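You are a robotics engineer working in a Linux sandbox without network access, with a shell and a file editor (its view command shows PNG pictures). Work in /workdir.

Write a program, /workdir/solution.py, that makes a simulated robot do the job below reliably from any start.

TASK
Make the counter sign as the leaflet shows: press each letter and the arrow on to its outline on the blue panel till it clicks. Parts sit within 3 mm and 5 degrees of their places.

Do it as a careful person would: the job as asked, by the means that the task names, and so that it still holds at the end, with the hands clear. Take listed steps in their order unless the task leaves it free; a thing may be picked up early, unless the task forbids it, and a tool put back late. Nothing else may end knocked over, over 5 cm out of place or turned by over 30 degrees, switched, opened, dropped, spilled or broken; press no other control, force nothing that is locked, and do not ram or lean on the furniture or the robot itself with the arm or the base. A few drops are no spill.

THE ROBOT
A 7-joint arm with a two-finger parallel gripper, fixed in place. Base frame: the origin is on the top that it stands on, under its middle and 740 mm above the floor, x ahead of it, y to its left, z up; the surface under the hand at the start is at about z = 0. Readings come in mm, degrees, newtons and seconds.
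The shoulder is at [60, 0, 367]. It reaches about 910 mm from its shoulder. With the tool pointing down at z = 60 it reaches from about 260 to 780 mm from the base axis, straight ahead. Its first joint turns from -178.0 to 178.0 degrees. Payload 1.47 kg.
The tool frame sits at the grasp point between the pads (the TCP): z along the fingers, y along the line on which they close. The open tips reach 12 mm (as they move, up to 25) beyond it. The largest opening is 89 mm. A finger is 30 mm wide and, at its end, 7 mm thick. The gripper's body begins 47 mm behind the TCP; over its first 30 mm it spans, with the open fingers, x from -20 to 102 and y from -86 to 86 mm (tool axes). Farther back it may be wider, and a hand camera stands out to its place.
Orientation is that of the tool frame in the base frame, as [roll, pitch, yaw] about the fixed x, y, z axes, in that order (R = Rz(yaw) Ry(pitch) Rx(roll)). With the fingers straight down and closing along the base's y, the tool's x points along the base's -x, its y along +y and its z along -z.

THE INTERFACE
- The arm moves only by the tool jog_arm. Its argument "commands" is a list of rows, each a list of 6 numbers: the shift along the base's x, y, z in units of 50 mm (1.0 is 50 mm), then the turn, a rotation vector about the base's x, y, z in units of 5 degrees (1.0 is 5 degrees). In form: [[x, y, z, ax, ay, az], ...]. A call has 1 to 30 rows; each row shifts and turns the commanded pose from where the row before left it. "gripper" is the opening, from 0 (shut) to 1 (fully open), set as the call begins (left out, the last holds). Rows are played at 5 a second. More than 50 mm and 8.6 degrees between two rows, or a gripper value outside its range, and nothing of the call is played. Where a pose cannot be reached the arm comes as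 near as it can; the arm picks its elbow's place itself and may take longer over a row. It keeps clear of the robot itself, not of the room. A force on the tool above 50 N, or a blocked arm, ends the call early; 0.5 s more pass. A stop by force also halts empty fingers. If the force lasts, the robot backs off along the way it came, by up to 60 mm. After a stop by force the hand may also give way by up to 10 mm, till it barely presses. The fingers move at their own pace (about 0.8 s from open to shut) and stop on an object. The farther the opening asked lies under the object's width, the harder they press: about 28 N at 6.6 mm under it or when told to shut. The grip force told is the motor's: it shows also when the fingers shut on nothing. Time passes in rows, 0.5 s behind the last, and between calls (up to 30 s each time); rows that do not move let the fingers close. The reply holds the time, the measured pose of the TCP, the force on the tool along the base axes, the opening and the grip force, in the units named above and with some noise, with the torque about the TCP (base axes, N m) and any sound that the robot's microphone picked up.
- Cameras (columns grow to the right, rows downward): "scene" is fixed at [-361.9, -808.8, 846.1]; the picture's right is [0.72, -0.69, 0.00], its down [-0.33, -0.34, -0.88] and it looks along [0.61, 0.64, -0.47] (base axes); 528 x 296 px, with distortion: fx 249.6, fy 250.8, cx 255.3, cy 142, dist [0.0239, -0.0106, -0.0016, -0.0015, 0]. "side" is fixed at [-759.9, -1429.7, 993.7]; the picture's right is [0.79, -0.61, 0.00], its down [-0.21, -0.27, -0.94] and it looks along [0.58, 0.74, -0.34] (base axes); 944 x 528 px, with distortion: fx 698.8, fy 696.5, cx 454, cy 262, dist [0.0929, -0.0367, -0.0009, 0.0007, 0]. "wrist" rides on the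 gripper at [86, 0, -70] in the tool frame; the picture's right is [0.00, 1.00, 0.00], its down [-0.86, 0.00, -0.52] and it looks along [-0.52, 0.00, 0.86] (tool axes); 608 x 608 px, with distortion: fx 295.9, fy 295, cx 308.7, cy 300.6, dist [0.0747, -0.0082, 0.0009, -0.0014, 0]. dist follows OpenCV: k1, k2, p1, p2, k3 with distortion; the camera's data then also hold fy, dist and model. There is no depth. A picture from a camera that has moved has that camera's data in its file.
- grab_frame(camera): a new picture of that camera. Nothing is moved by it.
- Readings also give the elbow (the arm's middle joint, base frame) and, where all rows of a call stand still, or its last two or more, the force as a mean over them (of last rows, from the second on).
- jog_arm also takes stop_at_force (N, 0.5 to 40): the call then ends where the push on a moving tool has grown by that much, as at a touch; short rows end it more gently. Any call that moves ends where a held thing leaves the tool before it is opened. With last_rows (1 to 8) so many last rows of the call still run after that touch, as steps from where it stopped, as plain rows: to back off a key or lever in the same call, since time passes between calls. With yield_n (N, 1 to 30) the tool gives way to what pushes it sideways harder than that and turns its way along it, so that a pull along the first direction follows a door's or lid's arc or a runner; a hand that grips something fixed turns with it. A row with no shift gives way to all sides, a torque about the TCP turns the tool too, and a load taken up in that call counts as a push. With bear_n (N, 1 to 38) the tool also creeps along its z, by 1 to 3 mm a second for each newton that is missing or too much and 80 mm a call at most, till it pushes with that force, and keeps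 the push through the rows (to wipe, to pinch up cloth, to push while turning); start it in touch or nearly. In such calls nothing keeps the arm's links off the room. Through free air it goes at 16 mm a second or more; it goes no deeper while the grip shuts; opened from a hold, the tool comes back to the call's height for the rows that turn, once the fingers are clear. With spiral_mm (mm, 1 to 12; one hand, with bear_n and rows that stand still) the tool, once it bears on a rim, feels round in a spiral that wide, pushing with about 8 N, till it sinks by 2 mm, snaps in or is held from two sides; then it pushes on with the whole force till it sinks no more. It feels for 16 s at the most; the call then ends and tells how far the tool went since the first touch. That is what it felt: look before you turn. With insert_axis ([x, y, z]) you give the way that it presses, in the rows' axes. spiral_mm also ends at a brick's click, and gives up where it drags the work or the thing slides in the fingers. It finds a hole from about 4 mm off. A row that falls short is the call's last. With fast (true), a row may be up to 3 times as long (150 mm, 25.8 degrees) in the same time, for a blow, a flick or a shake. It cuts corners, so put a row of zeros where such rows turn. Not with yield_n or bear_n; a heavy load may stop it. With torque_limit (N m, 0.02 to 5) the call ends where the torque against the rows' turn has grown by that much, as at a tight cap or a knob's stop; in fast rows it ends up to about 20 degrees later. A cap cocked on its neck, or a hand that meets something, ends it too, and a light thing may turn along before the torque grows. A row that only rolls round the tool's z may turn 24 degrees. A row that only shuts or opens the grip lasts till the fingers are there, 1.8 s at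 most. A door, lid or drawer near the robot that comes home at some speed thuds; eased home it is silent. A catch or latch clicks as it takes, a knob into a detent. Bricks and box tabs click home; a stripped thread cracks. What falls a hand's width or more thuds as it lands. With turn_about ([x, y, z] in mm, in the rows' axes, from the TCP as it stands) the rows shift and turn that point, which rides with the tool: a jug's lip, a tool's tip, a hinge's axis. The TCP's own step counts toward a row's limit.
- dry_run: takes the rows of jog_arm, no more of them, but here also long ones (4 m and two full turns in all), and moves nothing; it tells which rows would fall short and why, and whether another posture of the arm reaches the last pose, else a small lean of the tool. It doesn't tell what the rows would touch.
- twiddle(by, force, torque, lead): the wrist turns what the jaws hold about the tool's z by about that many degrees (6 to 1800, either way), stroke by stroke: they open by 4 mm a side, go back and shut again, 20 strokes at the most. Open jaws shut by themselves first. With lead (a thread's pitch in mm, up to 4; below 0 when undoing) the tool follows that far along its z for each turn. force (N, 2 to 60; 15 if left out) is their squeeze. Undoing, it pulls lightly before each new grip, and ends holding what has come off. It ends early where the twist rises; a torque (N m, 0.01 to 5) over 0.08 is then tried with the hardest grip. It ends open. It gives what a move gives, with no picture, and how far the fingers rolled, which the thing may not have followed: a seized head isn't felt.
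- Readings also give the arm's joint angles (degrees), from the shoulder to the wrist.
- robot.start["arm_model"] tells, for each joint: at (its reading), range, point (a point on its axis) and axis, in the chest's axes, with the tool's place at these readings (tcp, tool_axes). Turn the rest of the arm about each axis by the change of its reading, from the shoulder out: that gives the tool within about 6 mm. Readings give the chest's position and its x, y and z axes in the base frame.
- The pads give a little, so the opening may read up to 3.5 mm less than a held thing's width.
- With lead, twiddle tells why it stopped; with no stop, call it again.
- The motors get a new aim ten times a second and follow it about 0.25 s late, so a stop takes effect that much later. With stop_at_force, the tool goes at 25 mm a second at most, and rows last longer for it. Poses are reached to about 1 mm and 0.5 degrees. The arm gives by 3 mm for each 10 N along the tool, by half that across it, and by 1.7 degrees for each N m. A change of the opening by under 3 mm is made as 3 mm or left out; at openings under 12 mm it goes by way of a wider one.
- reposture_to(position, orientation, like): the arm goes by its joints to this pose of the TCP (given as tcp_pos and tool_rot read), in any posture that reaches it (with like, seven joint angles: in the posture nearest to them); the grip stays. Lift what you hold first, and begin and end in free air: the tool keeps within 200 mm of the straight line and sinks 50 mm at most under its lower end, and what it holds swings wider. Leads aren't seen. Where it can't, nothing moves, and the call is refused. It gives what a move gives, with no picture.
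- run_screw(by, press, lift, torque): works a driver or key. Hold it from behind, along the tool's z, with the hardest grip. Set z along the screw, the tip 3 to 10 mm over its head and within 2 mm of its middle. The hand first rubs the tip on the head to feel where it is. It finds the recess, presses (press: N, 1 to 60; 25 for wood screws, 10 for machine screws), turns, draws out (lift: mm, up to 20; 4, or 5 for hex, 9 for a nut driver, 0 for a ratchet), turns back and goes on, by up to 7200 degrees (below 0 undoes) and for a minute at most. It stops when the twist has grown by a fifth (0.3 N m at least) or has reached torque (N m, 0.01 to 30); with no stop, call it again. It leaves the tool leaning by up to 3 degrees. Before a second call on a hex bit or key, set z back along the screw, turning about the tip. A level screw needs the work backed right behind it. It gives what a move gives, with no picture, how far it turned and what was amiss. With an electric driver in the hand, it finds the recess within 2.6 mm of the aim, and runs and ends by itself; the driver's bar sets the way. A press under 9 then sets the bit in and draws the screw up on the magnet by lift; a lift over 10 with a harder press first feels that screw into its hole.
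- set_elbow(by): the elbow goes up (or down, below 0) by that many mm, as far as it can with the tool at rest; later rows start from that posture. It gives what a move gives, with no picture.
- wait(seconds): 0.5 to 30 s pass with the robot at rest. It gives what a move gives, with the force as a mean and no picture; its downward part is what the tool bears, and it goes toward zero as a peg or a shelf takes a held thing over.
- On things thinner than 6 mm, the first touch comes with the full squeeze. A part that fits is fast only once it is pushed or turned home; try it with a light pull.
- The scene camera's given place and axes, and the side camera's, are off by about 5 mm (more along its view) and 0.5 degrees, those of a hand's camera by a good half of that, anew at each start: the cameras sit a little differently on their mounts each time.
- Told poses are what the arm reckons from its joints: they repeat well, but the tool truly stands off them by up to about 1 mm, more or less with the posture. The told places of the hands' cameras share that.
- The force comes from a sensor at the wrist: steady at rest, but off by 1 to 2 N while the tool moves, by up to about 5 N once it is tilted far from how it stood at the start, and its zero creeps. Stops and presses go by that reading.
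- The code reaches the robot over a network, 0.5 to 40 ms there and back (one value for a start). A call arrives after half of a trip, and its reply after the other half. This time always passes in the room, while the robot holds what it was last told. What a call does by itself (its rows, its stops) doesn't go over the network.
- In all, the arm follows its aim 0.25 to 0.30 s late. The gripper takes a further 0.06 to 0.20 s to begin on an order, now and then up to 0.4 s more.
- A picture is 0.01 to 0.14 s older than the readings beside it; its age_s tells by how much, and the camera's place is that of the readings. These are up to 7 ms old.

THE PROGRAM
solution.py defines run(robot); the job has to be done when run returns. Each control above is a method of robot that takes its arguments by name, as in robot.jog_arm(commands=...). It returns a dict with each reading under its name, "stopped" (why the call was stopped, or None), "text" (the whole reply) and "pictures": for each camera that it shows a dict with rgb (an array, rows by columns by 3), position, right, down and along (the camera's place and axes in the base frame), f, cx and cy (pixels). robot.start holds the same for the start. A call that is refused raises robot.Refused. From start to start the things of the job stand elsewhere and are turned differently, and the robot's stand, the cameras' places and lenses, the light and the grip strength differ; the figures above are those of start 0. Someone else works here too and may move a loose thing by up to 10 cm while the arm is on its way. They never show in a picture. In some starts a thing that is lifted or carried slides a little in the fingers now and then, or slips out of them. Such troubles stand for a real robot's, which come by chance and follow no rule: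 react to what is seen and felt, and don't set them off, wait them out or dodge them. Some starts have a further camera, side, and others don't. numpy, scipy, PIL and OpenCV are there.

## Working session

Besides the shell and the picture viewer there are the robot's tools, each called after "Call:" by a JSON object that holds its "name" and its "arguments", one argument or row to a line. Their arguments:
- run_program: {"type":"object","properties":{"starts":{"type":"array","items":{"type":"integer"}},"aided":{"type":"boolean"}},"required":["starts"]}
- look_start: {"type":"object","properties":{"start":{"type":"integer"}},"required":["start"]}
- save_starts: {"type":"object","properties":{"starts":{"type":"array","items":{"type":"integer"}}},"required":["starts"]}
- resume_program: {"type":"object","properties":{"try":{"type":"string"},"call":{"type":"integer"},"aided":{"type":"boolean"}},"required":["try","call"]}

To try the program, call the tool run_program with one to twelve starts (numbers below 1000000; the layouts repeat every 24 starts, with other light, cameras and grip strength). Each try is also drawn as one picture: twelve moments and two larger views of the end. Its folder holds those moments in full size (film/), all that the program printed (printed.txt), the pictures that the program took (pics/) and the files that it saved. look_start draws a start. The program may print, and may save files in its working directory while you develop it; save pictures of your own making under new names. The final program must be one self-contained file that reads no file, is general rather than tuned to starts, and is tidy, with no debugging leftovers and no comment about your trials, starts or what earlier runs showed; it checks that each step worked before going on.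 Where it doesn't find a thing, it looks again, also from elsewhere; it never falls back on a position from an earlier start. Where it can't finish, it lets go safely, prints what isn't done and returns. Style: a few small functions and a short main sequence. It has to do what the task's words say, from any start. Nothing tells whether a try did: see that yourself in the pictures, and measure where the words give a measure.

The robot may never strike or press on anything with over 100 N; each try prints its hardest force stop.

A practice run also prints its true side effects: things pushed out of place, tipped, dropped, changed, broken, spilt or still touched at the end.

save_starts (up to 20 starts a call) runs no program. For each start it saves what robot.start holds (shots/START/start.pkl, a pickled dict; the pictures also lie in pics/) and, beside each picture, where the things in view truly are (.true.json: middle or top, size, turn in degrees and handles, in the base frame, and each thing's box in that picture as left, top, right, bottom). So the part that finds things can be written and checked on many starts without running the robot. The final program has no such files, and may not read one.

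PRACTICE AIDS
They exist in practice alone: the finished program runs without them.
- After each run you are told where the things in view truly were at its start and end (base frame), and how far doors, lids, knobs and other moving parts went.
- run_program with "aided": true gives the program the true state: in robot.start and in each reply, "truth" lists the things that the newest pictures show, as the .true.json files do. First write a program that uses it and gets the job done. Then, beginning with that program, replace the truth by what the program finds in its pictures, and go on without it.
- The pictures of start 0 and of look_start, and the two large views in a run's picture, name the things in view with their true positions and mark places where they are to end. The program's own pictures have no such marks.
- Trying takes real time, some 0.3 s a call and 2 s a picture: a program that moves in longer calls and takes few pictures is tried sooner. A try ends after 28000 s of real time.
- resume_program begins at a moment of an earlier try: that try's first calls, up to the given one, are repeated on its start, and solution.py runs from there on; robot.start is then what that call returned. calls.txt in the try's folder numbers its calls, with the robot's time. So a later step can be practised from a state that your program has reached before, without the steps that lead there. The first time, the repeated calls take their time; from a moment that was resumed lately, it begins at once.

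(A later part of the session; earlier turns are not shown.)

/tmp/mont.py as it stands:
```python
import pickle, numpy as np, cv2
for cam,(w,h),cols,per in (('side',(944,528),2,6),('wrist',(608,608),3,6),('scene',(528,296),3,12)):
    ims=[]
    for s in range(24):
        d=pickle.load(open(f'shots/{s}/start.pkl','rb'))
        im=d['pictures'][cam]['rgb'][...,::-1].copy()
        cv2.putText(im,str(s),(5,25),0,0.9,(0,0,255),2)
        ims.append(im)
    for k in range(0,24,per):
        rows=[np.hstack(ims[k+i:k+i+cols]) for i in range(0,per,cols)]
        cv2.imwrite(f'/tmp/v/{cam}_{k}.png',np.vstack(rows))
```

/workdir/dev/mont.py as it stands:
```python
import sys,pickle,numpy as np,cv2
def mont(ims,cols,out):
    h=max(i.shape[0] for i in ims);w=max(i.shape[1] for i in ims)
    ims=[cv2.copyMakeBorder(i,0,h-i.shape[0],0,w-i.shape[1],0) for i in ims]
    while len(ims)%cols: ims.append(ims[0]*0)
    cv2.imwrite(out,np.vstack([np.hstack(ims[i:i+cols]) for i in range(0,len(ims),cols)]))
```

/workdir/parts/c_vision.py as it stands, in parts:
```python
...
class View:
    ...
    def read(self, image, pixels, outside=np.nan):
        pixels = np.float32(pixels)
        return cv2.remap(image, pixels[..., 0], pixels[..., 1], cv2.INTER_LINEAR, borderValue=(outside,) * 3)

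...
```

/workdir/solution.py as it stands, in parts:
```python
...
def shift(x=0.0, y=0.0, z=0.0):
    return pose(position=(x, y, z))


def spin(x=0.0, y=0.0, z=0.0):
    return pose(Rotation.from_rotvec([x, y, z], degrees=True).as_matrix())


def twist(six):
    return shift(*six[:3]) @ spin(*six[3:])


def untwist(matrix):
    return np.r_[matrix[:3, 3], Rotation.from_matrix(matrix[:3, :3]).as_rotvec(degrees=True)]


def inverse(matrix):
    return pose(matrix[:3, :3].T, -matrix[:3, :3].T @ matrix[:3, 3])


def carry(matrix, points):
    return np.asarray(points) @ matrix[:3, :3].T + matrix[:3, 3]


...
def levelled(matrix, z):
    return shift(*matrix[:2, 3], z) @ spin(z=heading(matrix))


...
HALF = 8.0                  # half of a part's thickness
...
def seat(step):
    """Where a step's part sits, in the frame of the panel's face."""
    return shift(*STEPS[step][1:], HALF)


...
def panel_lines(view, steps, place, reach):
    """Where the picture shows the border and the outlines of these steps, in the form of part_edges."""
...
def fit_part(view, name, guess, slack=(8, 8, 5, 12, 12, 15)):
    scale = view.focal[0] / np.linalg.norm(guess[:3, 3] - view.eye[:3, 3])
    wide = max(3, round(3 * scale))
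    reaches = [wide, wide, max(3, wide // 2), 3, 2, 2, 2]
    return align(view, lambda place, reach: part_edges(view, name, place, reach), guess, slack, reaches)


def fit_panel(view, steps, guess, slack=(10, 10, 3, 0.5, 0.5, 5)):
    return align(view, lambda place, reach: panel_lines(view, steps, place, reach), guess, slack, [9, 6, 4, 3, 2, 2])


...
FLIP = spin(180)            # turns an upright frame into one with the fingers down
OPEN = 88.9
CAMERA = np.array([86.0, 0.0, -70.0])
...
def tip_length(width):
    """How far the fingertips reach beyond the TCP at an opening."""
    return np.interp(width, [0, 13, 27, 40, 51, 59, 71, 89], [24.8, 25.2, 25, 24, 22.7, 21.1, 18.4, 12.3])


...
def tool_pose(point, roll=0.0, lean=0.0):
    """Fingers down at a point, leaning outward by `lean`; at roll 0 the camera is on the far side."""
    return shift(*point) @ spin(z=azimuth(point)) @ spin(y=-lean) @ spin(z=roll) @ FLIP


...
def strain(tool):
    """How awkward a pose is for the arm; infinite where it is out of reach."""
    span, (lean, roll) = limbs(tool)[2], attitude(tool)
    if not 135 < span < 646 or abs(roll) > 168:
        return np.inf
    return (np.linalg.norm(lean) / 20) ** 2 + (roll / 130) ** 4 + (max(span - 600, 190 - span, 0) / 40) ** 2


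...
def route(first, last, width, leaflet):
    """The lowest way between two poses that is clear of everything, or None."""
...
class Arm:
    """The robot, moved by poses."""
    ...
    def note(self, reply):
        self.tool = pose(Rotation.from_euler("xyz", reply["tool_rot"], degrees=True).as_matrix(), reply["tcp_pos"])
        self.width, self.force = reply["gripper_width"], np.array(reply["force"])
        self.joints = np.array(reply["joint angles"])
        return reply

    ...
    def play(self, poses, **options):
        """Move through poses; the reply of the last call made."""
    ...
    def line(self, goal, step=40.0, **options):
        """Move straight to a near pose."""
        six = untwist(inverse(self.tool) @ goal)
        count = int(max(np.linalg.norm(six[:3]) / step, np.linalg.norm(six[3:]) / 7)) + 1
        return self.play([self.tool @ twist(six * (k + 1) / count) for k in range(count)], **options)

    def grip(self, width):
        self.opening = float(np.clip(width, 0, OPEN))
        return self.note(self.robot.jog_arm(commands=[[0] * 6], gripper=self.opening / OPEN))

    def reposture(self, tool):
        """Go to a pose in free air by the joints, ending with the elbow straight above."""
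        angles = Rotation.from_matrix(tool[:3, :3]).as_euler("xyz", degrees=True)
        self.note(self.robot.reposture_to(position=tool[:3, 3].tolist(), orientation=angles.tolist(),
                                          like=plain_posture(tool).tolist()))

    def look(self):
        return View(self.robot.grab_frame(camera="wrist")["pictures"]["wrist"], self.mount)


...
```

```bash
cd /workdir && cat parts/c_vision.py
```

```text
# ---------------------------------------------------------------- seeing


class View:
    """A picture with its camera; `mount` corrects the camera's told place."""

    def __init__(self, picture, mount=np.eye(4)):
        axes = np.array([picture["right"], picture["down"], picture["along"]]).T
        self.told = pose(Rotation.from_matrix(axes).as_matrix(), picture["position"])
        self.eye = self.told @ mount
        self.focal = np.array([picture["f"], picture.get("fy", picture["f"])])
        self.centre = np.array([picture["cx"], picture["cy"]])
        self.dist = picture.get("dist", np.zeros(5))
        self.rgb = cv2.GaussianBlur(np.float32(picture["rgb"]), (0, 0), 0.7)
        red, green, blue = cv2.split(self.rgb)
        low, high = self.rgb.min(2), self.rgb.max(2)
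        self.white = low - 0.7 * (high - low)
        self.yellow = np.minimum(red, green) - 1.3 * blue
        self.ink = (2 * red + green) / 3

    def channel(self, name):
        return self.yellow if name == "arrow" else self.white

    def pixels(self, points):
        local = carry(inverse(self.eye), points)
        x, y = np.moveaxis(np.clip(local[..., :2] / np.maximum(local[..., 2:], 1e-3), -1.6, 1.6), -1, 0)
        k1, k2, p1, p2, k3 = self.dist
        r2 = x * x + y * y
        gain = 1 + r2 * (k1 + r2 * (k2 + r2 * k3))
        bent = np.stack([x * gain + 2 * p1 * x * y + p2 * (r2 + 2 * x * x),
                         y * gain + 2 * p2 * x * y + p1 * (r2 + 2 * y * y)], -1)
        return bent * self.focal + self.centre

    def read(self, image, pixels, outside=np.nan):
        pixels = np.float32(pixels)
        return cv2.remap(image, pixels[..., 0], pixels[..., 1], cv2.INTER_LINEAR, borderValue=(outside,) * 3)

    def flatten(self, image, plane, half, cell):
        """The image as it lies on a plane's square of 2 * half; rows run along its y and columns along its x."""
        y, x = np.mgrid[-half:half + 0.1:cell, -half:half + 0.1:cell]
        return self.read(image, self.pixels(carry(plane, np.stack([x, y, 0 * x], -1))))

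    def across(self, place, points, tangents, normals):
        """Pixels of a thing's edge points, and the outward direction across each edge."""
        pixels = self.pixels(carry(place, points))
        ways = unit(self.pixels(carry(place, points + 0.1 * tangents)) - pixels)[:, ::-1] * (1, -1)
        outward = self.pixels(carry(place, points + 0.1 * normals)) - pixels
        return pixels, ways * np.sign(np.sum(ways * outward, 1, keepdims=True))

    def profiles(self, image, pixels, ways, reach):
        """The image across each edge, two samples a pixel."""
        offsets = np.arange(-2 * reach, 2 * reach + 1) / 2
        return self.read(image, pixels[:, None] + offsets[:, None] * ways[:, None])


def peaks(responses, floor):
    """Offset in pixels of each row's best peak, near ones preferred, and how far to trust it."""
    responses = np.nan_to_num(responses)
    left, middle, right = responses[:, :-2], responses[:, 1:-1], responses[:, 2:]
    offsets = (np.arange(middle.shape[1]) - middle.shape[1] // 2) / 2
    merit = np.sqrt(np.abs(middle)) * ((middle > left) & (middle >= right) & (middle > 0))
    best = (merit / (1 + (offsets / offsets[-1]) ** 2)).argmax(1)
    left, middle, right, merit = (array[np.arange(len(best)), best] for array in (left, middle, right, merit))
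    fine = np.clip(0.25 * (left - right) / np.minimum(left - 2 * middle + right, -1e-6), -0.5, 0.5)
    return offsets[best] + fine, np.clip(merit ** 2 / floor - 0.5, 0, 1)


def part_edges(view, name, place, reach):
    """Where the picture shows a part's edges: points, pixels, directions, offsets, trust and outward sign."""
    points, tangents, normals, free = seen_edges(name, carry(inverse(place), view.eye[:3, 3]))
    pixels, ways = view.across(place, points, tangents, normals)
    colour = view.profiles(view.channel(name), pixels, ways, reach + 1)
    light = view.profiles(view.ink, pixels, ways, reach + 1)
    fall, crease = colour[:, :-2] - colour[:, 2:], light[:, :-2] - light[:, 2:]
    offsets, trust = peaks(np.where(free[:, None], fall, np.maximum(crease, -0.5 * crease)), np.where(free, 6, 4))
    return points, pixels, ways, offsets, trust, free * 1.0


def panel_lines(view, steps, place, reach):
    """Where the picture shows the border and the outlines of these steps, in the form of part_edges."""
    points, normals = map(np.vstack, zip(*map(printed_lines, [None, *steps])))
    pixels, ways = view.across(place, points, np.cross([0, 0, 1], normals), normals)
    ink = view.profiles(view.ink, pixels, ways, reach + 4)
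    left, middle, right = ink[:, :-14], ink[:, 7:-7], ink[:, 14:]
    ridge = np.where(middle > np.maximum(left, right) - 3, middle - (left + right) / 2, 0)
    offsets, trust = peaks(ridge, 10)
    shown = np.isfinite(ink).all(1)
    return tuple(array[shown] for array in (points, pixels, ways, offsets, trust, 0 * trust))


def align(view, measure, place, slack, reaches):
    """Draw a pose on to measured edges, within `slack` (mm, degrees) of where it begins; also gives the match."""
    first, swell = place, 0.0
    stiffness = np.diag(1 / np.r_[slack, 0.3] ** 2)
    nudges = [twist(0.01 * row) for row in np.eye(6)]
    for reach in reaches:
        points, pixels, ways, offsets, trust, outward = measure(place, reach)
        if trust.sum() < 20:
            return place, 0.0
        slopes = [np.sum((view.pixels(carry(place @ nudge, points)) - pixels) * ways, 1) / 0.01 for nudge in nudges]
        slopes, moved = np.column_stack([*slopes, outward]), np.r_[untwist(inverse(first) @ place), swell]
        offsets, step = offsets - swell * outward, np.zeros(7)
        for spread in (0.6 * reach, 0.3 * reach, 0.2 * reach):
            weights = trust / (1 + ((offsets - slopes @ step) / spread) ** 2) ** 2 / reach ** 2
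            step = np.linalg.solve((slopes.T * weights) @ slopes + stiffness,
                                   (slopes.T * weights) @ offsets - stiffness @ moved)
        place, swell = place @ twist(step[:6]), swell + step[6]
    hits = trust * np.exp(-((offsets - slopes @ step) / 0.8) ** 2)
    return place, hits.mean()


def fit_part(view, name, guess, slack=(8, 8, 5, 12, 12, 15)):
    scale = view.focal[0] / np.linalg.norm(guess[:3, 3] - view.eye[:3, 3])
    wide = max(3, round(3 * scale))
    reaches = [wide, wide, max(3, wide // 2), 3, 2, 2, 2]
    return align(view, lambda place, reach: part_edges(view, name, place, reach), guess, slack, reaches)


def fit_panel(view, steps, guess, slack=(10, 10, 3, 0.5, 0.5, 5)):
    return align(view, lambda place, reach: panel_lines(view, steps, place, reach), guess, slack, [9, 6, 4, 3, 2, 2])


def sketch(name, rotation):
    """A part as seen along z from above, at 1 mm a pixel: its face 1, its sides a half."""
    canvas = np.zeros((160, 160), np.uint8)
    faces = []
    for loop in SHAPES[name]:
        top, foot = (np.int32((np.c_[loop, np.full(len(loop), z)] @ rotation[:2].T) * 32 + 1272) for z in (HALF, -HALF))
        for side in np.stack([top, np.roll(top, 1, 0), np.roll(foot, 1, 0), foot], 1):
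            cv2.fillConvexPoly(canvas, side, 128, shift=4)
        faces.append(top)
    cv2.fillPoly(canvas, faces, 255, shift=4)
    return cv2.resize(canvas, (80, 80), interpolation=cv2.INTER_AREA).astype(np.float32) / 255


def match_part(view, name, point, rotations, radius, keep=4):
    """The best poses of a part within `radius` of a point, out of these rotations: (pose, match), best first."""
    back = unit(view.eye[:3, 3] - point)
    across = unit(np.cross(view.eye[:3, 1], -back))
    screen = pose(np.column_stack([across, np.cross(back, across), back]), point)
    patch = cv2.GaussianBlur(view.flatten(view.channel(name), screen, radius + 39.5, 1), (0, 0), 1.0)
    slope = np.nan_to_num(np.gradient(patch))
    slope /= np.hypot(*slope) + 4
    rims = -np.float32(np.gradient(slope[0], axis=0) + np.gradient(slope[1], axis=1))
    found = []
    for rotation in rotations:
        drawn = sketch(name, screen[:3, :3].T @ rotation)
        _, best, _, (x, y) = cv2.minMaxLoc(cv2.matchTemplate(rims, drawn, cv2.TM_CCORR))
        found.append((best / np.hypot(*np.gradient(drawn)).sum(), rotation, x - radius, y - radius))
    found.sort(key=lambda entry: -entry[0])
    fits = []
    for _, rotation, x, y in found[:keep]:
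        ray = carry(screen, [x, y, 0]) - view.eye[:3, 3]
        fits.append(fit_part(view, name, pose(rotation, view.eye[:3, 3] + ray * (point[2] - view.eye[2, 3]) / ray[2])))
    return sorted(fits, key=lambda fit: -fit[1])


LYING = [spin(z=yaw)[:3, :3] for yaw in range(0, 360, 8)]
LEANING = [(spin(z=way) @ spin(19) @ spin(z=yaw))[:3, :3] for way in range(0, 360, 60) for yaw in range(0, 360, 10)]
```

```bash
cd /workdir && cat parts/e_arm.py dev/hook.py dev/lib.py dev/e3.py
```

```text
# ---------------------------------------------------------------- the arm

SHOULDER = np.array([60.0, 0.0, 367.0])
UPPER_ARM, FOREARM, WRIST_OFFSET, HAND_LENGTH = 297.7, 351.2, 76.0, 247.0
FLIP = spin(180)            # turns an upright frame into one with the fingers down
OPEN = 88.9
CAMERA = np.array([86.0, 0.0, -70.0])
LOOSE_TOP = 40.0            # nothing that lies about is higher


class Trouble(Exception):
    """A step did not work out; the message says which."""


def tip_length(width):
    """How far the fingertips reach beyond the TCP at an opening."""
    return np.interp(width, [0, 13, 27, 40, 51, 59, 71, 89], [24.8, 25.2, 25, 24, 22.7, 21.1, 18.4, 12.3])


def finger_points(width):
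    tips = grid(np.linspace(-15, 15, 9), [0, 3.3, 6.5], [0, -6, -13, -20])
    backs = grid(np.linspace(-15, 15, 5), [0, 12.5], [-20, -32, -45])
    finger = np.vstack([tips, backs, grid([-18, 0, 18], [20], [-45])]) + (0, width / 2, tip_length(width))
    return np.vstack([finger, finger * (1, -1, 1)])


BODY = np.vstack([grid([-22, 0, 22], np.linspace(-86, 86, 7), [-47, -77]),
                  grid([-40, 0, 40], np.linspace(-60, 60, 5), [-85, -120, -160]),
                  grid([50, 75, 102], [-45, 0, 45], [-47, -75, -105])])


def azimuth(point):
    return np.degrees(np.arctan2(point[1], point[0] - SHOULDER[0]))


def tool_pose(point, roll=0.0, lean=0.0):
    """Fingers down at a point, leaning outward by `lean`; at roll 0 the camera is on the far side."""
    return shift(*point) @ spin(z=azimuth(point)) @ spin(y=-lean) @ spin(z=roll) @ FLIP


def attitude(tool):
    """A tool's lean (a rotation vector) and roll, seen from the shoulder."""
    upright = spin(z=-azimuth(tool[:3, 3])) @ tool @ FLIP
    roll = heading(upright)
    return untwist(upright @ spin(z=-roll))[3:], roll


def limbs(tool):
    """Wrist and elbow for a tool pose with the elbow up, and the wrist's distance from the shoulder."""
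    flange = carry(tool, [0, 0, -HAND_LENGTH])
    outward = unit((flange - SHOULDER) * (1, 1, 0))
    wrist = flange - WRIST_OFFSET * unit(outward - tool[:3, 2] * (outward @ tool[:3, 2]))
    span = np.linalg.norm(wrist - SHOULDER)
    line, foot = (wrist - SHOULDER) / span, (span ** 2 + UPPER_ARM ** 2 - FOREARM ** 2) / (2 * span)
    rise = np.sqrt(max(UPPER_ARM ** 2 - foot ** 2, 0)) * unit(np.array([0, 0, 1]) - line * line[2])
    return wrist, SHOULDER + foot * line + rise, span


def plain_posture(tool):
    """Rough joint angles for a tool pose with the elbow straight above."""
    wrist, elbow, _ = limbs(tool)
    outward = spin(z=azimuth(tool[:3, 3]))[:3, 0]
    upper, fore, hand = (np.degrees(np.arctan2(link @ outward, link[2]))
                         for link in (elbow - SHOULDER, wrist - elbow, tool[:3, 2]))
    upper, fore = upper - 10.2, fore % 360 + 12.8
    return np.array([azimuth(tool[:3, 3]), upper, 0, fore - upper, 0, hand % 360 - fore, -attitude(tool)[1]])


def strain(tool):
    """How awkward a pose is for the arm; infinite where it is out of reach."""
    span, (lean, roll) = limbs(tool)[2], attitude(tool)
    if not 135 < span < 646 or abs(roll) > 168:
        return np.inf
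    return (np.linalg.norm(lean) / 20) ** 2 + (roll / 130) ** 4 + (max(span - 600, 190 - span, 0) / 40) ** 2


def box_distance(points, low, high):
    beyond = np.maximum(np.subtract(low, points), np.subtract(points, high))
    return np.linalg.norm(np.maximum(beyond, 0), axis=1) + np.minimum(beyond.max(1), 0)


def leaflet_distance(points, leaflet):
    """The leaflet is a wedge whose printed face looks along its -y."""
    x, y, z = carry(inverse(leaflet), points).T
    return np.maximum.reduce([np.abs(x) - 210, z - 265, y - 97, -97 - y, 0.451 * z - 0.893 * (y + 97)])


def stand_distance(points):
    column = np.hypot(*(points - SHOULDER)[:, :2].T) - 66
    return np.minimum(box_distance(points, (-135, -125, 68), (135, 225, 100)), column)


def clearance(tool, width, leaflet):
    """Spare room, beyond the safety margins, between the arm and the leaflet or the robot's stand."""
    hand = carry(tool, np.vstack([finger_points(width)[::3], BODY]))
    room = stand_distance(hand).min() - 5
    if leaflet is not None:
        wrist, elbow, _ = limbs(tool)
        flange = carry(tool, [0, 0, -HAND_LENGTH])
        arm = np.vstack([np.linspace(carry(tool, [0, 0, -130]), flange, 4), np.linspace(flange, wrist, 3),
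                         np.linspace(wrist, elbow, 6)])
        room = min(room, leaflet_distance(hand, leaflet).min() - 20, leaflet_distance(arm, leaflet).min() - 70)
    return room


def lowest(tool, width):
    return carry(tool, np.vstack([finger_points(width), BODY]))[:, 2].min()


def sweep(first, last, curved=False):
    """Poses from one to another, a row apart, rolling the way that the wrist can; straight or round the shoulder."""
    ends = []
    for tool in (first, last):
        x, y, z = tool[:3, 3]
        place = (azimuth((x, y)), np.hypot(x - SHOULDER[0], y)) if curved else (x, y)
        ends.append(np.hstack([place, z, *attitude(tool)]))
    for count in (1, 2, 3, 4, 6, 8, 10, 13, 16, 20, 25, 30, 40, 60):
        poses = []
        for a, b, z, *lean, roll in np.linspace(*ends, count + 1):
            point = carry(spin(z=a), [b, 0, z]) + (SHOULDER[0], 0, 0) if curved else (a, b, z)
            poses.append(shift(*point) @ spin(z=azimuth(point)) @ spin(*lean) @ spin(z=roll) @ FLIP)
        if np.all(np.max([gap(*pair) for pair in zip(poses, poses[1:])], 0) < (45, 8)):
            break
    return poses[1:]


def route(first, last, width, leaflet):
    """The lowest way between two poses that is clear of everything, or None."""
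    least = min(0, clearance(first, width, leaflet) - 2, clearance(last, width, leaflet) - 2)
    floor = min(LOOSE_TOP + 5, lowest(first, width) - 1, lowest(last, width) - 1)
    for height, curved in product((0, 110, 170, 240, 320), (False, True)):
        raised = [shift(z=max(0, height - tool[2, 3])) @ tool for tool in (first, last)]
        across = sweep(*raised, curved)
        if height and limbs(raised[1])[2] > 640:
            across = [tool for tool in across if limbs(tool)[2] <= 640] or [raised[0]]
        up = sweep(first, raised[0]) if height > first[2, 3] else []
        poses = up + across + (sweep(across[-1], last) if height > last[2, 3] else [])
        if all(limbs(tool)[2] < 648 and clearance(tool, width, leaflet) >= least and lowest(tool, width) >= floor
               for tool in poses):
            return poses
    return None


class Arm:
    """The robot, moved by poses."""

    def __init__(self, robot):
        self.robot, self.mount, self.opening = robot, np.eye(4), OPEN
        self.note(robot.start)

    def note(self, reply):
        self.tool = pose(Rotation.from_euler("xyz", reply["tool_rot"], degrees=True).as_matrix(), reply["tcp_pos"])
        self.width, self.force = reply["gripper_width"], np.array(reply["force"])
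        self.joints = np.array(reply["joint angles"])
        return reply

    def rows(self, poses):
        return [[*((last - first)[:3, 3] / 50), *(untwist(last @ inverse(first))[3:] / 5)]
                for first, last in zip([self.tool, *poses], poses)]

    def play(self, poses, **options):
        """Move through poses; the reply of the last call made."""
        rows = self.rows(poses)
        for begin in range(0, len(rows), 30):
            reply = self.note(self.robot.jog_arm(commands=rows[begin:begin + 30], **options))
            if reply["stopped"]:
                break
        return reply

    def line(self, goal, step=40.0, **options):
        """Move straight to a near pose."""
        six = untwist(inverse(self.tool) @ goal)
        count = int(max(np.linalg.norm(six[:3]) / step, np.linalg.norm(six[3:]) / 7)) + 1
        return self.play([self.tool @ twist(six * (k + 1) / count) for k in range(count)], **options)

    def grip(self, width):
        self.opening = float(np.clip(width, 0, OPEN))
        return self.note(self.robot.jog_arm(commands=[[0] * 6], gripper=self.opening / OPEN))

    def reposture(self, tool):
        """Go to a pose in free air by the joints, ending with the elbow straight above."""
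        angles = Rotation.from_matrix(tool[:3, :3]).as_euler("xyz", degrees=True)
        self.note(self.robot.reposture_to(position=tool[:3, 3].tolist(), orientation=angles.tolist(),
                                          like=plain_posture(tool).tolist()))

    def look(self):
        return View(self.robot.grab_frame(camera="wrist")["pictures"]["wrist"], self.mount)


import pickle, time, os
np.set_printoptions(suppress=True,precision=2,linewidth=220)
class Spy:
    """development only: logs calls and keeps pictures with the truth"""
    def __init__(s,robot): s._r=robot; s.start=robot.start; s.Refused=robot.Refused; s.last=robot.start; s.n=0; s.f=open('shots.pkl','wb'); s.t0=time.time()
    def __getattr__(s,name):
        fn=getattr(s._r,name)
        def call(**k):
            s.n+=1
            r=fn(**k)
            if name=='grab_frame':
                pickle.dump(dict(n=s.n,pic=r['pictures'][k['camera']],truth=r.get('truth'),reply={a:b for a,b in s.last.items() if a not in('pictures','truth')}),s.f); s.f.flush()
                print(f'  [{s.n}] grab')
            elif name=='dry_run': print(f'  [{s.n}] dry {r["text"][:200]}')
            else:
                s.last=r; o={a:(b if a!='commands' else len(b)) for a,b in k.items() if a not in('like','orientation','position')}
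                extra=[l for l in r['text'].split('\n') if not l.startswith(('t:','tcp_pos','tool_rot','force:','moment','gripper_','joint','elbow','chest'))]
                print(f"  [{s.n}] {name[:4]} {o} t={r['t']} p={r['tcp_pos']} r={r['tool_rot']} F={r['force']} w={r['gripper_width']}/{r['gripper_force']} q={[round(x) for x in r['joint angles']]} {' | '.join(extra)}")
            return r
        return call
import glob,pickle,sys,time,json
for _f in sorted(glob.glob('/workdir/parts/*.py')): exec(compile(open(_f).read(),_f,'exec'))
sys.path.insert(0,'/workdir/dev')
from mont import mont
np.set_printoptions(suppress=True,precision=2,linewidth=200)
def tname(t): return 'arrow' if t['name']=='sign arrow' else t['name'][-1].upper() if t['name'].startswith('letter ') else None
def overlay(view,name,T,size=300,txt='',half=None):
    pts,pix,ways,off,tr,fr=part_edges(view,name,T,2)
    c=view.pixels(T[:3,3]); h=half or 45*view.focal[0]/np.linalg.norm(T[:3,3]-view.eye[:3,3])*1.1; k=size/2/h
    im=cv2.warpAffine(np.uint8(view.rgb[...,::-1]),np.array([[k,0,size/2-k*c[0]],[0,k,size/2-k*c[1]]]),(size,size),flags=cv2.INTER_CUBIC)
    for p,o,t in zip(pix,off,tr):
        cv2.circle(im,tuple(np.int32((p-c)*k+size/2+.5)),1,(0,200,0) if t>.3 and abs(o)<.8 else (0,0,255),-1)
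    cv2.putText(im,txt,(2,12),0,.4,(255,255,0),1); return im
def run(robot):
    robot=Spy(robot); arm=Arm(robot)
    arm.line(shift(z=380-arm.tool[2,3])@arm.tool)
    az=(-70,-25,25,70) if azimuth(arm.tool[:3,3])<0 else (70,25,-25,-70)
    for i,a in enumerate(az):
        T=tool_pose(carry(spin(z=a),[440,0,380])+(60,0,0),0,12)
        if i==0: print(plain_posture(T)); arm.reposture(T)
        else: arm.play(route(arm.tool,T,OPEN,None))
        arm.look()
    print('real',time.time()-robot.t0)
```

```bash
cd /workdir && cat dev/mont.py; cat > dev/load.py <<'EOF'
import pickle
def load(path):
    out=[]
    with open(path,'rb') as f:
        while True:
            try: o=pickle.load(f)
            except EOFError: break
            out+= o if isinstance(o,list) else [o]
    return out
EOF
cat >> dev/lib.py <<'EOF'
from load import load
EOF
cat > /tmp/v.py <<'EOF'
exec(open('/workdir/dev/lib.py').read())
ims=[]
for s in (24,27,31):
    for sh in load(f'/workdir/runs/006_start{s}/shots.pkl'):
        ims.append(cv2.resize(np.uint8(sh['pic']['rgb'])[...,::-1],(400,400),interpolation=cv2.INTER_AREA))
mont(ims,4,'/tmp/m.png')
sh=load(f'/workdir/runs/006_start24/shots.pkl')
print(sh[1]['truth'][:3]); print(sh[1]['pic'].keys())
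EOF
python3 /tmp/v.py
```

```text
import sys,pickle,numpy as np,cv2
def mont(ims,cols,out):
    h=max(i.shape[0] for i in ims);w=max(i.shape[1] for i in ims)
    ims=[cv2.copyMakeBorder(i,0,h-i.shape[0],0,w-i.shape[1],0) for i in ims]
    while len(ims)%cols: ims.append(ims[0]*0)
    cv2.imwrite(out,np.vstack([np.hstack(ims[i:i+cols]) for i in range(0,len(ims),cols)]))
[{'name': 'blue sign panel', 'centre': [286.0, -191.0, 9.0], 'size': [290.0, 190.0, 18.0], 'yaw': -97.0, 'tilt': 0, 'foot_top_z': [0.0, 18.0]}, {'name': 'letter p', 'centre': [247.0, 83.0, 17.0], 'size': [42.0, 52.0, 16.0], 'yaw': -153.0, 'tilt': 0, 'foot_top_z': [9.0, 25.0]}, {'name': 'letter a', 'centre': [388.0, 45.0, 15.0], 'size': [48.0, 52.0, 16.0], 'yaw': -140.0, 'tilt': 22, 'foot_top_z': [-5.0, 35.0]}]
dict_keys(['position', 'right', 'down', 'along', 'f', 'cx', 'cy', 'fy', 'dist', 'model', 'age_s', 'rgb'])
```

View /tmp/m.png

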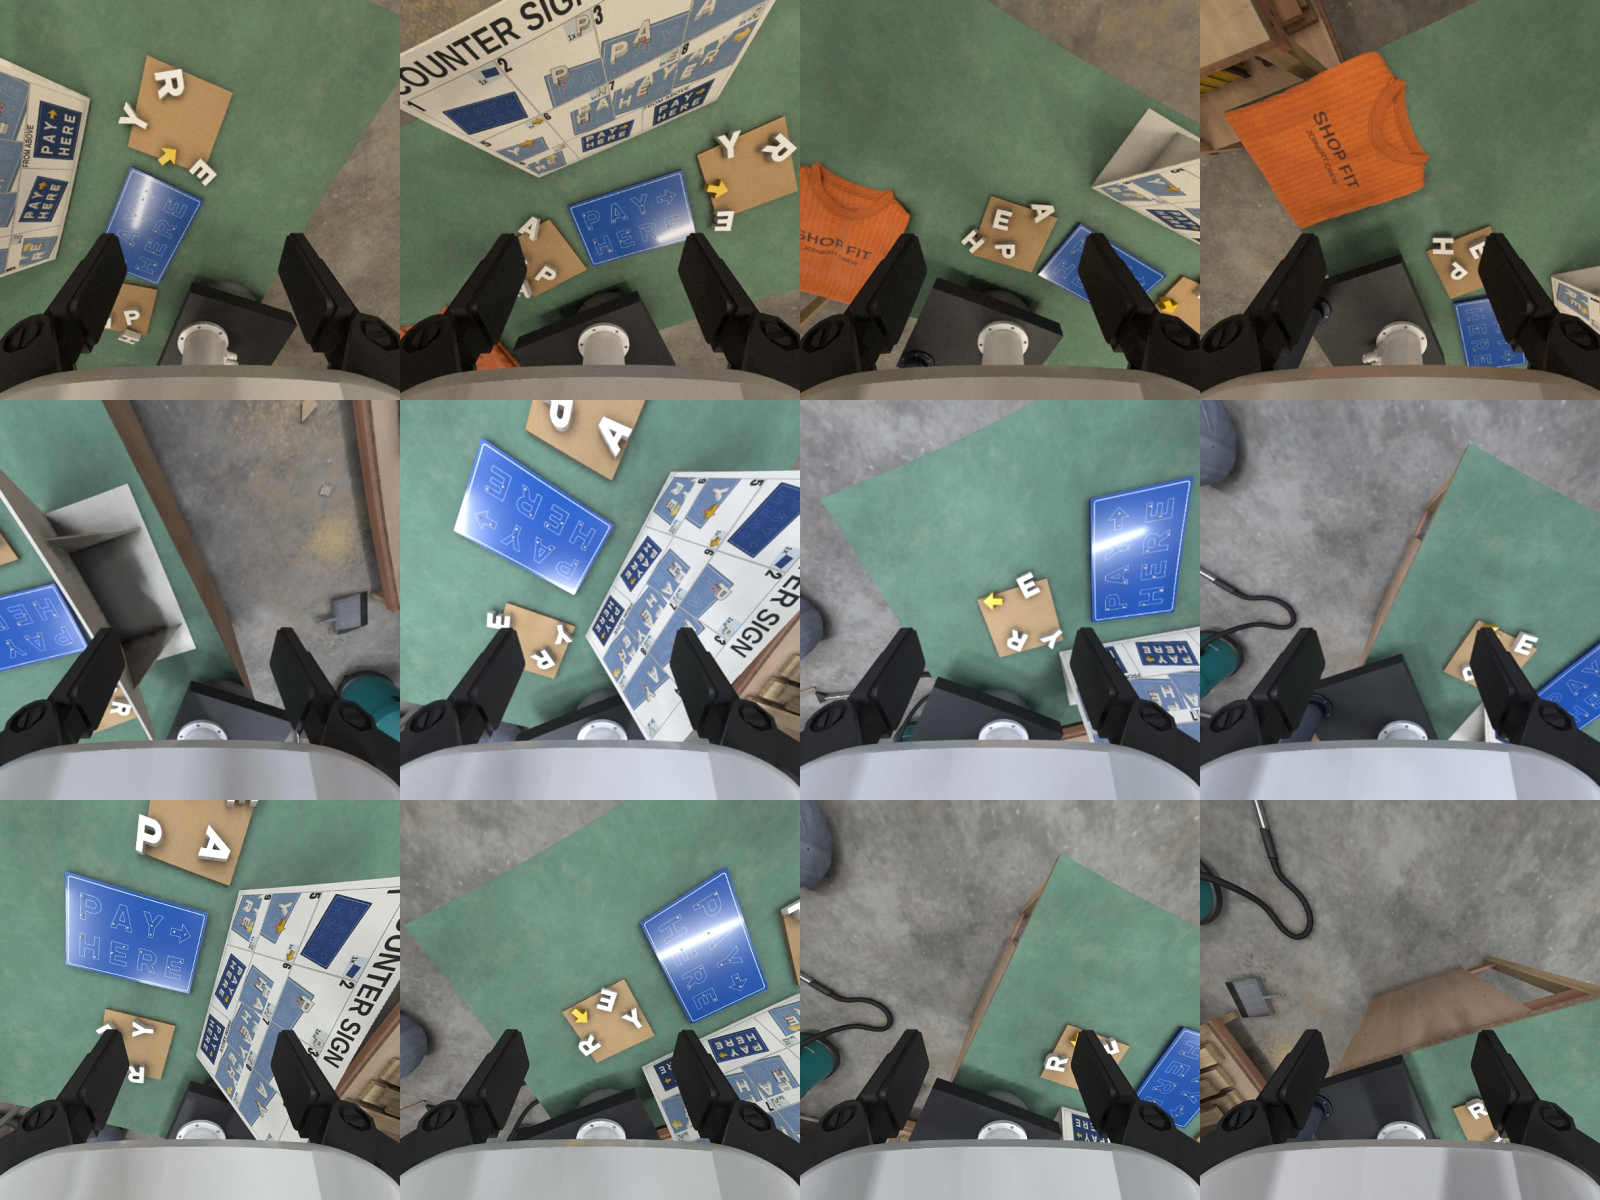

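```bash
cd /workdir && cat > dev/hook.py <<'EOF'


import pickle, time, os, builtins
np.set_printoptions(suppress=True,precision=2,linewidth=220)
_log=open('log.txt','w')
def log(*a):
    builtins.print(*a,file=_log); _log.flush()
class Spy:
    """development only: logs calls and keeps pictures with the truth"""
    def __init__(s,robot): s._r=robot; s.start=robot.start; s.Refused=robot.Refused; s.last=robot.start; s.n=0; s.f=open('shots.pkl','wb'); s.t0=time.time(); s.truth={}; s.keep(robot.start)
    def keep(s,r):
        if r.get('truth'): s.now=r['truth']
    def __getattr__(s,name):
        fn=getattr(s._r,name)
        def call(**k):
            s.n+=1
            try: r=fn(**k)
            except s.Refused as e:
                log(f'  [{s.n}] {name} REFUSED {e}'); raise
            s.keep(r)
            if name=='grab_frame':
                pickle.dump(dict(n=s.n,pic=r['pictures'][k['camera']],truth=r.get('truth'),reply={a:b for a,b in s.last.items() if a not in('pictures','truth')}),s.f); s.f.flush()
                log(f'  [{s.n}] grab')
            elif name=='dry_run': log(f'  [{s.n}] dry {r["text"][:200]}')
            else:
                s.last=r; o={a:(len(b) if a=='commands' else np.round(b,2).tolist()) for a,b in k.items() if a not in('like','orientation','position')}
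                extra=[l for l in r['text'].split('\n') if not l.startswith(('t:','tcp_pos','tool_rot','force:','moment','gripper_','joint','elbow','chest'))]
                log(f"  [{s.n}] {name[:4]} {o} t={r['t']} p={r['tcp_pos']} r={r['tool_rot']} F={r['force']} M={r['moment']} w={r['gripper_width']}/{r['gripper_force']} q={[round(x) for x in r['joint angles']]} {' | '.join(extra)}")
            return r
        return call
EOF
cat > dev/e4.py <<'EOF'

def viewpoint(point, distance, roll, lean, slant=15):
    spot = CAMERA + distance * np.array([-np.sin(np.radians(slant)), 0, np.cos(np.radians(slant))])
    return tool_pose(point, roll, lean) @ shift(*-spot)

def solve_mount(sights, panel):
    def misses(x):
        out=[x[:6]/(5,5,5,.4,.4,.4), x[6:]/(50,50,3,.5,.5,20)]
        for view,(points,pixels,ways,offsets,trust,_) in sights:
            view.eye=view.told@twist(x[:6])
            out.append(0.5*trust*(np.sum((view.pixels(carry(panel@twist(x[6:]),points))-pixels)*ways,1)-offsets))
        return np.concatenate(out)
    r=least_squares(misses,np.zeros(12),loss='soft_l1',f_scale=.3)
    log('mount',r.x,'rms',np.sqrt(np.mean(r.fun[12:]**2))*2)
    return twist(r.x[:6]), panel@twist(r.x[6:])
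def tr(robot,name): return [t for t in robot.now if t['name']==name]
def run(robot):
    robot=Spy(robot); arm=Arm(robot)
    arm.line(shift(z=380-arm.tool[2,3])@arm.tool)
    T=tool_pose(carry(spin(z=-25),[440,0,380])+(60,0,0),0,12); arm.reposture(T); arm.look()
    t=tr(robot,'blue sign panel')[0]; panel=shift(*t['centre'][:2],12)@spin(z=t['yaw'])
    sights=[]; steps=range(8)
    for roll,lean,d in((0,0,300),(100,0,260),(0,-15,220),(-100,0,260),(-30,10,240)):
        T=viewpoint(panel[:3,3],d,roll,lean)
        log(strain(T)); arm.play(route(arm.tool,T,OPEN,None)); v=arm.look()
        P,m=fit_panel(v,steps,panel,(10,10,10,1,1,5)); log('panel',untwist(P),m)
        sights.append((v,panel_lines(v,steps,P,2)))
    arm.mount,panel=solve_mount(sights,panel); log(untwist(panel),t)
    L=shift(247,83,17)@spin(z=-153)
    best=min([shift(-10,0,-HALF+3+tip_length(52))@spin(z=f)@FLIP for f in(0,180)],key=lambda G:strain(L@G)+strain(panel@seat(0)@G)); G=best
    log('strains',strain(L@G),strain(panel@seat(0)@G))
    arm.play(route(arm.tool,L@G@shift(z=-70),OPEN,None),gripper=68/OPEN); v=arm.look()
    L,m=fit_part(v,'P',L); log('P',untwist(L),m,tr(robot,'letter p'))
    L=levelled(L,17)
    arm.line(L@G@shift(z=-25)); arm.line(L@G,step=5,stop_at_force=6); log('off',untwist(inverse(L@G)@arm.tool))
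    arm.look(); arm.grip(0); v=arm.look()
    L1,m=fit_part(v,'P',L); log('P held',untwist(L1),m,tr(robot,'letter p'),untwist(inverse(L1)@arm.tool@FLIP))
    arm.line(shift(z=50)@arm.tool); v=arm.look()
    L1,m=fit_part(v,'P',arm.tool@inverse(G)); log('P held',untwist(L1),m,tr(robot,'letter p'),untwist(inverse(L1)@arm.tool@FLIP)); G=inverse(L1)@arm.tool
    arm.play(route(arm.tool,shift(z=40)@panel@seat(0)@G,52,None))
    for h in (14,9,9):
        v=arm.look()
        L1,m=fit_part(v,'P',arm.tool@inverse(G)); log('P held',untwist(L1),m,tr(robot,'letter p'),untwist(inverse(L1)@arm.tool@FLIP)); G=inverse(L1)@arm.tool
        panel,m=fit_panel(v,steps,panel); log('panel',untwist(panel),m,'rel',untwist(inverse(panel@seat(0))@L1))
        arm.line(shift(z=h)@panel@seat(0)@G)
    arm.note(robot.wait(seconds=.5))
    arm.line(shift(z=-12)@arm.tool,step=1,stop_at_force=4)
    for i in range(16):
        log('height',untwist(inverse(panel@seat(0))@arm.tool@inverse(G)))
        arm.play([shift(z=-1.5)@arm.tool]*1+[shift(z=-1.5)@arm.tool]*2)
        if i%4==0: arm.look(); log(tr(robot,'letter p'))
        if arm.force[2]>40: break
    arm.look(); log(tr(robot,'letter p'))
    arm.grip(62); arm.line(shift(z=60)@arm.tool); v=arm.look()
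    L1,m=fit_part(v,'P',panel@seat(0)); panel,m2=fit_panel(v,steps,panel); log('rel',untwist(inverse(panel@seat(0))@L1),m,m2,tr(robot,'letter p'))
    print('real',time.time()-robot.t0)
EOF
cat parts/*.py dev/hook.py dev/e4.py > solution.py
```

```text
(no output)
```

Call:
{"name": "run_program", "arguments": {
  "starts": [24],
  "aided": true
}}

```text
start 24: the program ran to its end; ended at 52 s after 47 calls; force stops 0; side effects: none; picture: runs/007_start24/film.png
truly, at the start (base frame, mm): blue sign panel middle [286.0, -191.0, 9.0], turned -97.0 degrees; letter p middle [247.0, 83.0, 17.0], turned -153.0 degrees; letter a middle [388.0, 45.0, 15.0], turned -140.0 degrees; letter y middle [373.0, -446.0, 17.0], turned -99.0 degrees; sign arrow middle [288.0, -400.0, 17.0], turned -123.0 degrees; letter h middle [237.0, 169.0, 16.0], turned 71.0 degrees; letter e middle [327.0, 128.0, 17.0], turned -79.0 degrees; letter r middle [321.0, -532.0, 17.0], turned 118.0 degrees; letter e middle [203.0, -391.0, 17.0], turned 67.0 degrees; counter sign leaflet middle [576.0, -247.0, 133.0], turned -93.0 degrees; left letter board middle [287.0, 80.0, 5.0], turned -84.0 degrees
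truly, at the end (base frame, mm): blue sign panel middle [287.0, -191.0, 9.0], turned -97.0 degrees; letter p middle [250.0, 86.0, 17.0], turned -151.0 degrees; letter a middle [388.0, 45.0, 15.0], turned -140.0 degrees; letter y middle [373.0, -446.0, 17.0], turned -99.0 degrees; sign arrow middle [288.0, -400.0, 17.0], turned -123.0 degrees; letter h middle [237.0, 169.0, 16.0], turned 71.0 degrees; letter e middle [327.0, 128.0, 17.0], turned -79.0 degrees; letter r middle [321.0, -532.0, 17.0], turned 118.0 degrees; letter e middle [203.0, -391.0, 17.0], turned 67.0 degrees; left letter board middle [287.0, 80.0, 5.0], turned -84.0 degrees; counter sign leaflet middle [576.0, -247.0, 133.0], turned -93.0 degrees; right letter board middle [290.0, -475.0, 5.0], turned -90.0 degrees
real 67.29336905479431
```

```bash
cd /workdir && cut -c1-330 runs/007_start24/log.txt | head -60; cat > dev/shots.py <<'EOF'
import sys; sys.path.insert(0,'/workdir/dev')
from load import load; from mont import mont
import cv2,numpy as np
d=sys.argv[1]; size=int(sys.argv[2]); ns=[int(a) for a in sys.argv[3:]]
ims=[]
for sh in load(f'/workdir/runs/{d}/shots.pkl'):
    if ns and sh['n'] not in ns: continue
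    im=cv2.resize(np.uint8(sh['pic']['rgb'])[...,::-1],(size,size),interpolation=cv2.INTER_AREA); cv2.putText(im,str(sh['n']),(4,18),0,.6,(0,255,255),2); ims.append(im)
mont(ims,min(len(ims),max(1,1600//size)),'/tmp/m.png')
EOF
python3 dev/shots.py 007_start24 400 5 7 9 11 13 15 18 20 22 24 26 28
```

```text
  [1] jog_ {'commands': 1} t=0.8 p=[396.4, -189.2, 380.3] r=[180.0, 0.1, 179.9] F=[0.0, 0.1, -0.1] M=[-0.01, 0.0, 0.0] w=88.9/0.1 q=[-49, -19, 17, 126, 6, 72, 146] 
  [2] repo {} t=4.4 p=[458.6, -185.7, 379.6] r=[-179.8, -11.9, -25.1] F=[-0.1, 0.1, 0.1] M=[0.0, -0.01, 0.0] w=88.9/0.0 q=[-25, -16, 0, 128, 0, 56, 0] 
  [3] grab
4.923420938014579e-31
  [4] jog_ {'commands': 6} t=6.2 p=[279.4, -185.9, 232.1] r=[-179.9, -0.3, -40.0] F=[-0.2, 0.1, -0.3] M=[-0.02, -0.03, 0.0] w=88.9/0.1 q=[-34, -29, -7, 161, -4, 48, 3] 
  [5] grab
panel [ 288.62 -191.36    9.88    0.54   -0.43  -96.78] 0.7700239325957466
0.40215351668995647
  [6] jog_ {'commands': 13} t=9.4 p=[277.3, -207.1, 193.6] r=[179.9, 0.1, 59.9] F=[0.2, 0.0, -0.1] M=[0.0, 0.03, 0.0] w=88.9/0.1 q=[-16, -22, -30, 161, -18, 40, -90] 
  [7] grab
panel [ 287.46 -189.36    9.91   -0.19   -0.23  -96.79] 0.7572046920416373
0.5624999999999999
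  [8] jog_ {'commands': 13} t=12.7 p=[293.1, -195.7, 156.7] r=[179.7, 15.1, -40.6] F=[-0.3, 0.0, -0.2] M=[0.01, -0.04, -0.01] w=88.9/0.0 q=[-20, -2, -20, 149, -1, 48, 1] 
  [9] grab
panel [ 288.7  -191.56   11.07    0.49   -0.56  -96.74] 0.7242422029181387
0.40215351668995647
  [10] jog_ {'commands': 13} t=16.0 p=[300.3, -179.4, 193.0] r=[-179.8, 0.0, -140.0] F=[-0.5, 0.4, -0.1] M=[-0.04, -0.07, 0.0] w=88.9/0.1 q=[-31, -20, -6, 162, -4, 38, 106] 
  [11] grab
panel [ 286.78 -192.47   10.31   -0.16    0.41  -96.8 ] 0.7830950212539165
inf
  [12] jog_ {'commands': 10} t=18.6 p=[257.4, -150.4, 168.5] r=[-175.1, -8.8, -70.5] F=[0.1, 0.0, -0.1] M=[0.01, 0.02, 0.01] w=88.9/0.0 q=[-28, -36, -18, 180, -23, 26, 47] 
  [13] grab
panel [ 288.65 -192.5    10.38    0.08    0.4   -96.73] 0.7678492193719527
mount [ 0.44  2.43 -0.88  0.02 -0.    0.15  0.01  1.26  0.5   0.17  0.13  0.09] rms 0.5564706118222054
[ 287.25 -191.16   12.5     0.24   -0.05  -96.91] {'name': 'blue sign panel', 'centre': [286.0, -191.0, 9.0], 'size': [290.0, 190.0, 18.0], 'yaw': -97.0, 'tilt': 0, 'foot_top_z': [0.0, 18.0]}
strains 0.46131012355947165 0.36561215276392733
  [14] jog_ {'commands': 16, 'gripper': 0.76} t=23.8 p=[255.2, 87.7, 104.8] r=[179.8, 0.1, 26.7] F=[0.1, -0.2, -0.1] M=[0.03, 0.01, 0.0] w=67.9/0.2 q=[84, -68, -90, 172, -88, 68, 49] 
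  [15] grab
P [ 247.85   82.64   20.23   -0.25   -1.17 -153.07] 0.7737319180443271 [{'name': 'letter p', 'centre': [247.0, 83.0, 17.0], 'size': [42.0, 52.0, 16.0], 'yaw': -153.0, 'tilt': 0, 'foot_top_z': [9.0, 25.0]}]
  [16] jog_ {'commands': 2} t=24.9 p=[257.3, 87.3, 58.3] r=[179.9, 0.1, 27.2] F=[0.0, 0.2, 0.0] M=[-0.02, -0.01, 0.0] w=67.9/0.1 q=[92, -67, -106, 169, -102, 64, 54] 
  [17] jog_ {'commands': 5, 'stop_at_force': 6} t=26.4 p=[256.2, 87.0, 34.8] r=[-179.6, 0.2, 26.7] F=[0.1, 0.0, 0.0] M=[0.0, 0.01, 0.0] w=67.9/0.1 q=[96, -68, -114, 167, -108, 63, 56] 
off [-0.58 -0.11 -0.3   0.4  -0.2   0.22]
  [18] grab
  [19] jog_ {'commands': 1, 'gripper': 0.0} t=28.1 p=[256.1, 86.9, 34.8] r=[-179.7, 0.2, 26.6] F=[0.2, 0.1, -0.1] M=[-0.01, 0.02, 0.0] w=51.9/27.9 q=[96, -68, -114, 167, -108, 63, 56] mean force: [0.09, 0.05, 0.12]
  [20] grab
P held [ 247.02   81.62   20.2    -1.77   -0.62 -153.61] 0.6707194238778353 [{'name': 'letter p', 'centre': [247.0, 82.0, 17.0], 'size': [42.0, 52.0, 16.0], 'yaw': -153.0, 'tilt': 0, 'foot_top_z': [9.0, 25.0]}] [ -10.13   -0.66   14.84   -1.8    -0.69 -179.77]
  [21] jog_ {'commands': 2} t=29.4 p=[255.8, 86.7, 84.8] r=[-179.8, 0.1, 26.6] F=[-0.1, 0.1, -0.1] M=[-0.01, -0.02, 0.0] w=38.2/1.5 q=[87, -66, -98, 171, -94, 66, 51] stopped in row 2: the held thing left the tool; the commanded pose is now the measured one
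  [22] grab
P held [ 246.54   82.27   67.44   -0.24    0.7  -152.84] 0.0 [{'name': 'letter p', 'centre': [250.0, 86.0, 17.0], 'size': [42.0, 52.0, 16.0], 'yaw': -151.0, 'tilt': 0, 'foot_top_z': [9.0, 25.0]}] [-10.25   0.12  17.37  -0.08  -0.52 179.44]
  [23] jog_ {'commands': 10} t=32.1 p=[339.8, -90.5, 77.2] r=[179.5, -0.2, 82.8] F=[-0.1, 0.1, -0.1] M=[-0.01, -0.02, 0.0] w=0.0/15.8 q=[65, -64, -102, 156, -90, 61, -44] 
  [24] grab
P held [ 340.46 -100.98   59.93    2.65    2.86  -92.11] 0.07642041310598616 [{'name': 'letter p', 'centre': [250.0, 86.0, 17.0], 'size': [42.0, 52.0, 16.0], 'yaw': -151.0, 'tilt': 0, 'foot_top_z': [9.0, 25.0]}] [-11.48  -1.11  16.6   -5.03  -1.32 174.89]
panel [ 286.14 -192.73   13.94   -0.06   -0.19  -96.78] 0.5164080711922858 rel [-1.41  3.18 38.17 -0.43  3.63  4.63]
  [25] jog_ {'commands': 1} t=32.9 p=[337.6, -89.8, 53.2] r=[178.8, 3.8, 77.9] F=[0.0, 0.0, 0.0] M=[0.0, -0.01, 0.01] w=0.0/15.5 q=[70, -64, -107, 156, -98, 62, -33] 
  [26] grab
P held [ 337.91 -100.46   36.66    2.47    0.48  -95.56] 0.18457865014341832 [{'name': 'letter p', 'centre': [250.0, 86.0, 17.0], 'size': [42.0, 52.0, 16.0], 'yaw': -151.0, 'tilt': 0, 'foot_top_z': [9.0, 25.0]}] [-11.13  -1.01  16.21  -8.84   0.1  173.35]
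panel [ 286.12 -192.84   14.43   -0.02   -0.14  -96.84] 0.4618581038323057 rel [-1.85  0.44 14.33  1.06  2.01  1.27]
  [27] jog_ {'commands': 1} t=33.7 p=[337.4, -92.1, 47.7] r=[179.6, 5.6, 77.0] F=[-0.1, 0.0, 0.0] M=[0.0, -0.01, 0.0] w=0.0/14.9 q=[73, -64, -108, 155, -98, 64, -30] 
  [28] grab
P held [ 337.17 -104.93   31.4    -0.67   -3.96  -94.92] 0.16574723740303168 [{'name': 'letter p', 'centre': [250.0, 86.0, 17.0], 'size': [42.0, 52.0, 16.0], 'yaw': -151.0, 'tilt': 0, 'foot_top_z': [9.0, 25.0]}] [-11.99  -0.24  16.93  -4.45   3.57 172.  ]
panel [ 285.89 -192.45   14.51   -0.01   -0.08  -96.85] 0.45480822427839895 rel [ 3.    0.49  8.95  2.19 -2.72  1.89]
  [29] jog_ {'commands': 1} t=34.5 p=[338.2, -89.6, 47.5] r=[-177.7, 3.3, 75.1] F=[0.0, 0.2, 0.0] M=[-0.02, -0.01, 0.0] w=0.0/15.1 q=[73, -65, -108, 153, -94, 64, -32] 
  [30] wait {'seconds': 0.5} t=35.5 p=[338.2, -89.6, 47.5] r=[-177.7, 3.3, 75.1] F=[-0.1, 0.1, 0.0] M=[-0.01, -0.02, 0.0] w=0.0/15.7 q=[73, -65, -108, 153, -94, 64, -32] mean force: [-0.06, 0.12, -0.02]
  [31] jog_ {'commands': 13, 'stop_at_force': 4} t=38.7 p=[338.3, -89.4, 37.6] r=[-177.7, 3.2, 75.1] F=[-1.4, -0.3, 3.2] M=[0.02, 0.01, 0.01] w=0.0/15.6 q=[75, -66, -110, 152, -96, 63, -31] 
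height [-0.56 -0.09 -1.76 -0.19 -0.01 -0.21]
  [32] jog_ {'commands': 3} t=39.9 p=[338.3, -89.4, 37.6] r=[-177.7, 3.2, 75.1] F=[-3.2, -1.1, 9.5] M=[0.08, 0.01, 0.01] w=0.0/15.2 q=[75, -66, -110, 152, -96, 63, -31] mean force: [-3.21, -1.1, 9.45]
  [33] grab
[{'name': 'letter p', 'centre': [250.0, 86.0, 17.0], 'size': [42.0, 52.0, 16.0], 'yaw': -151.0, 'tilt': 0, 'foot_top_z': [9.0, 25.0]}]
height [-0.56 -0.09 -1.76 -0.19 -0.01 -0.21]
  [34] jog_ {'commands': 3} t=41.1 p=[338.3, -89.4, 37.6] r=[-177.7, 3.1, 75.1] F=[-4.3, -1.5, 12.6] M=[0.1, 0.01, 0.01] w=0.0/15.8 q=[74, -66, -110, 152, -96, 63, -31] mean force: [-4.2, -1.53, 12.6]
```

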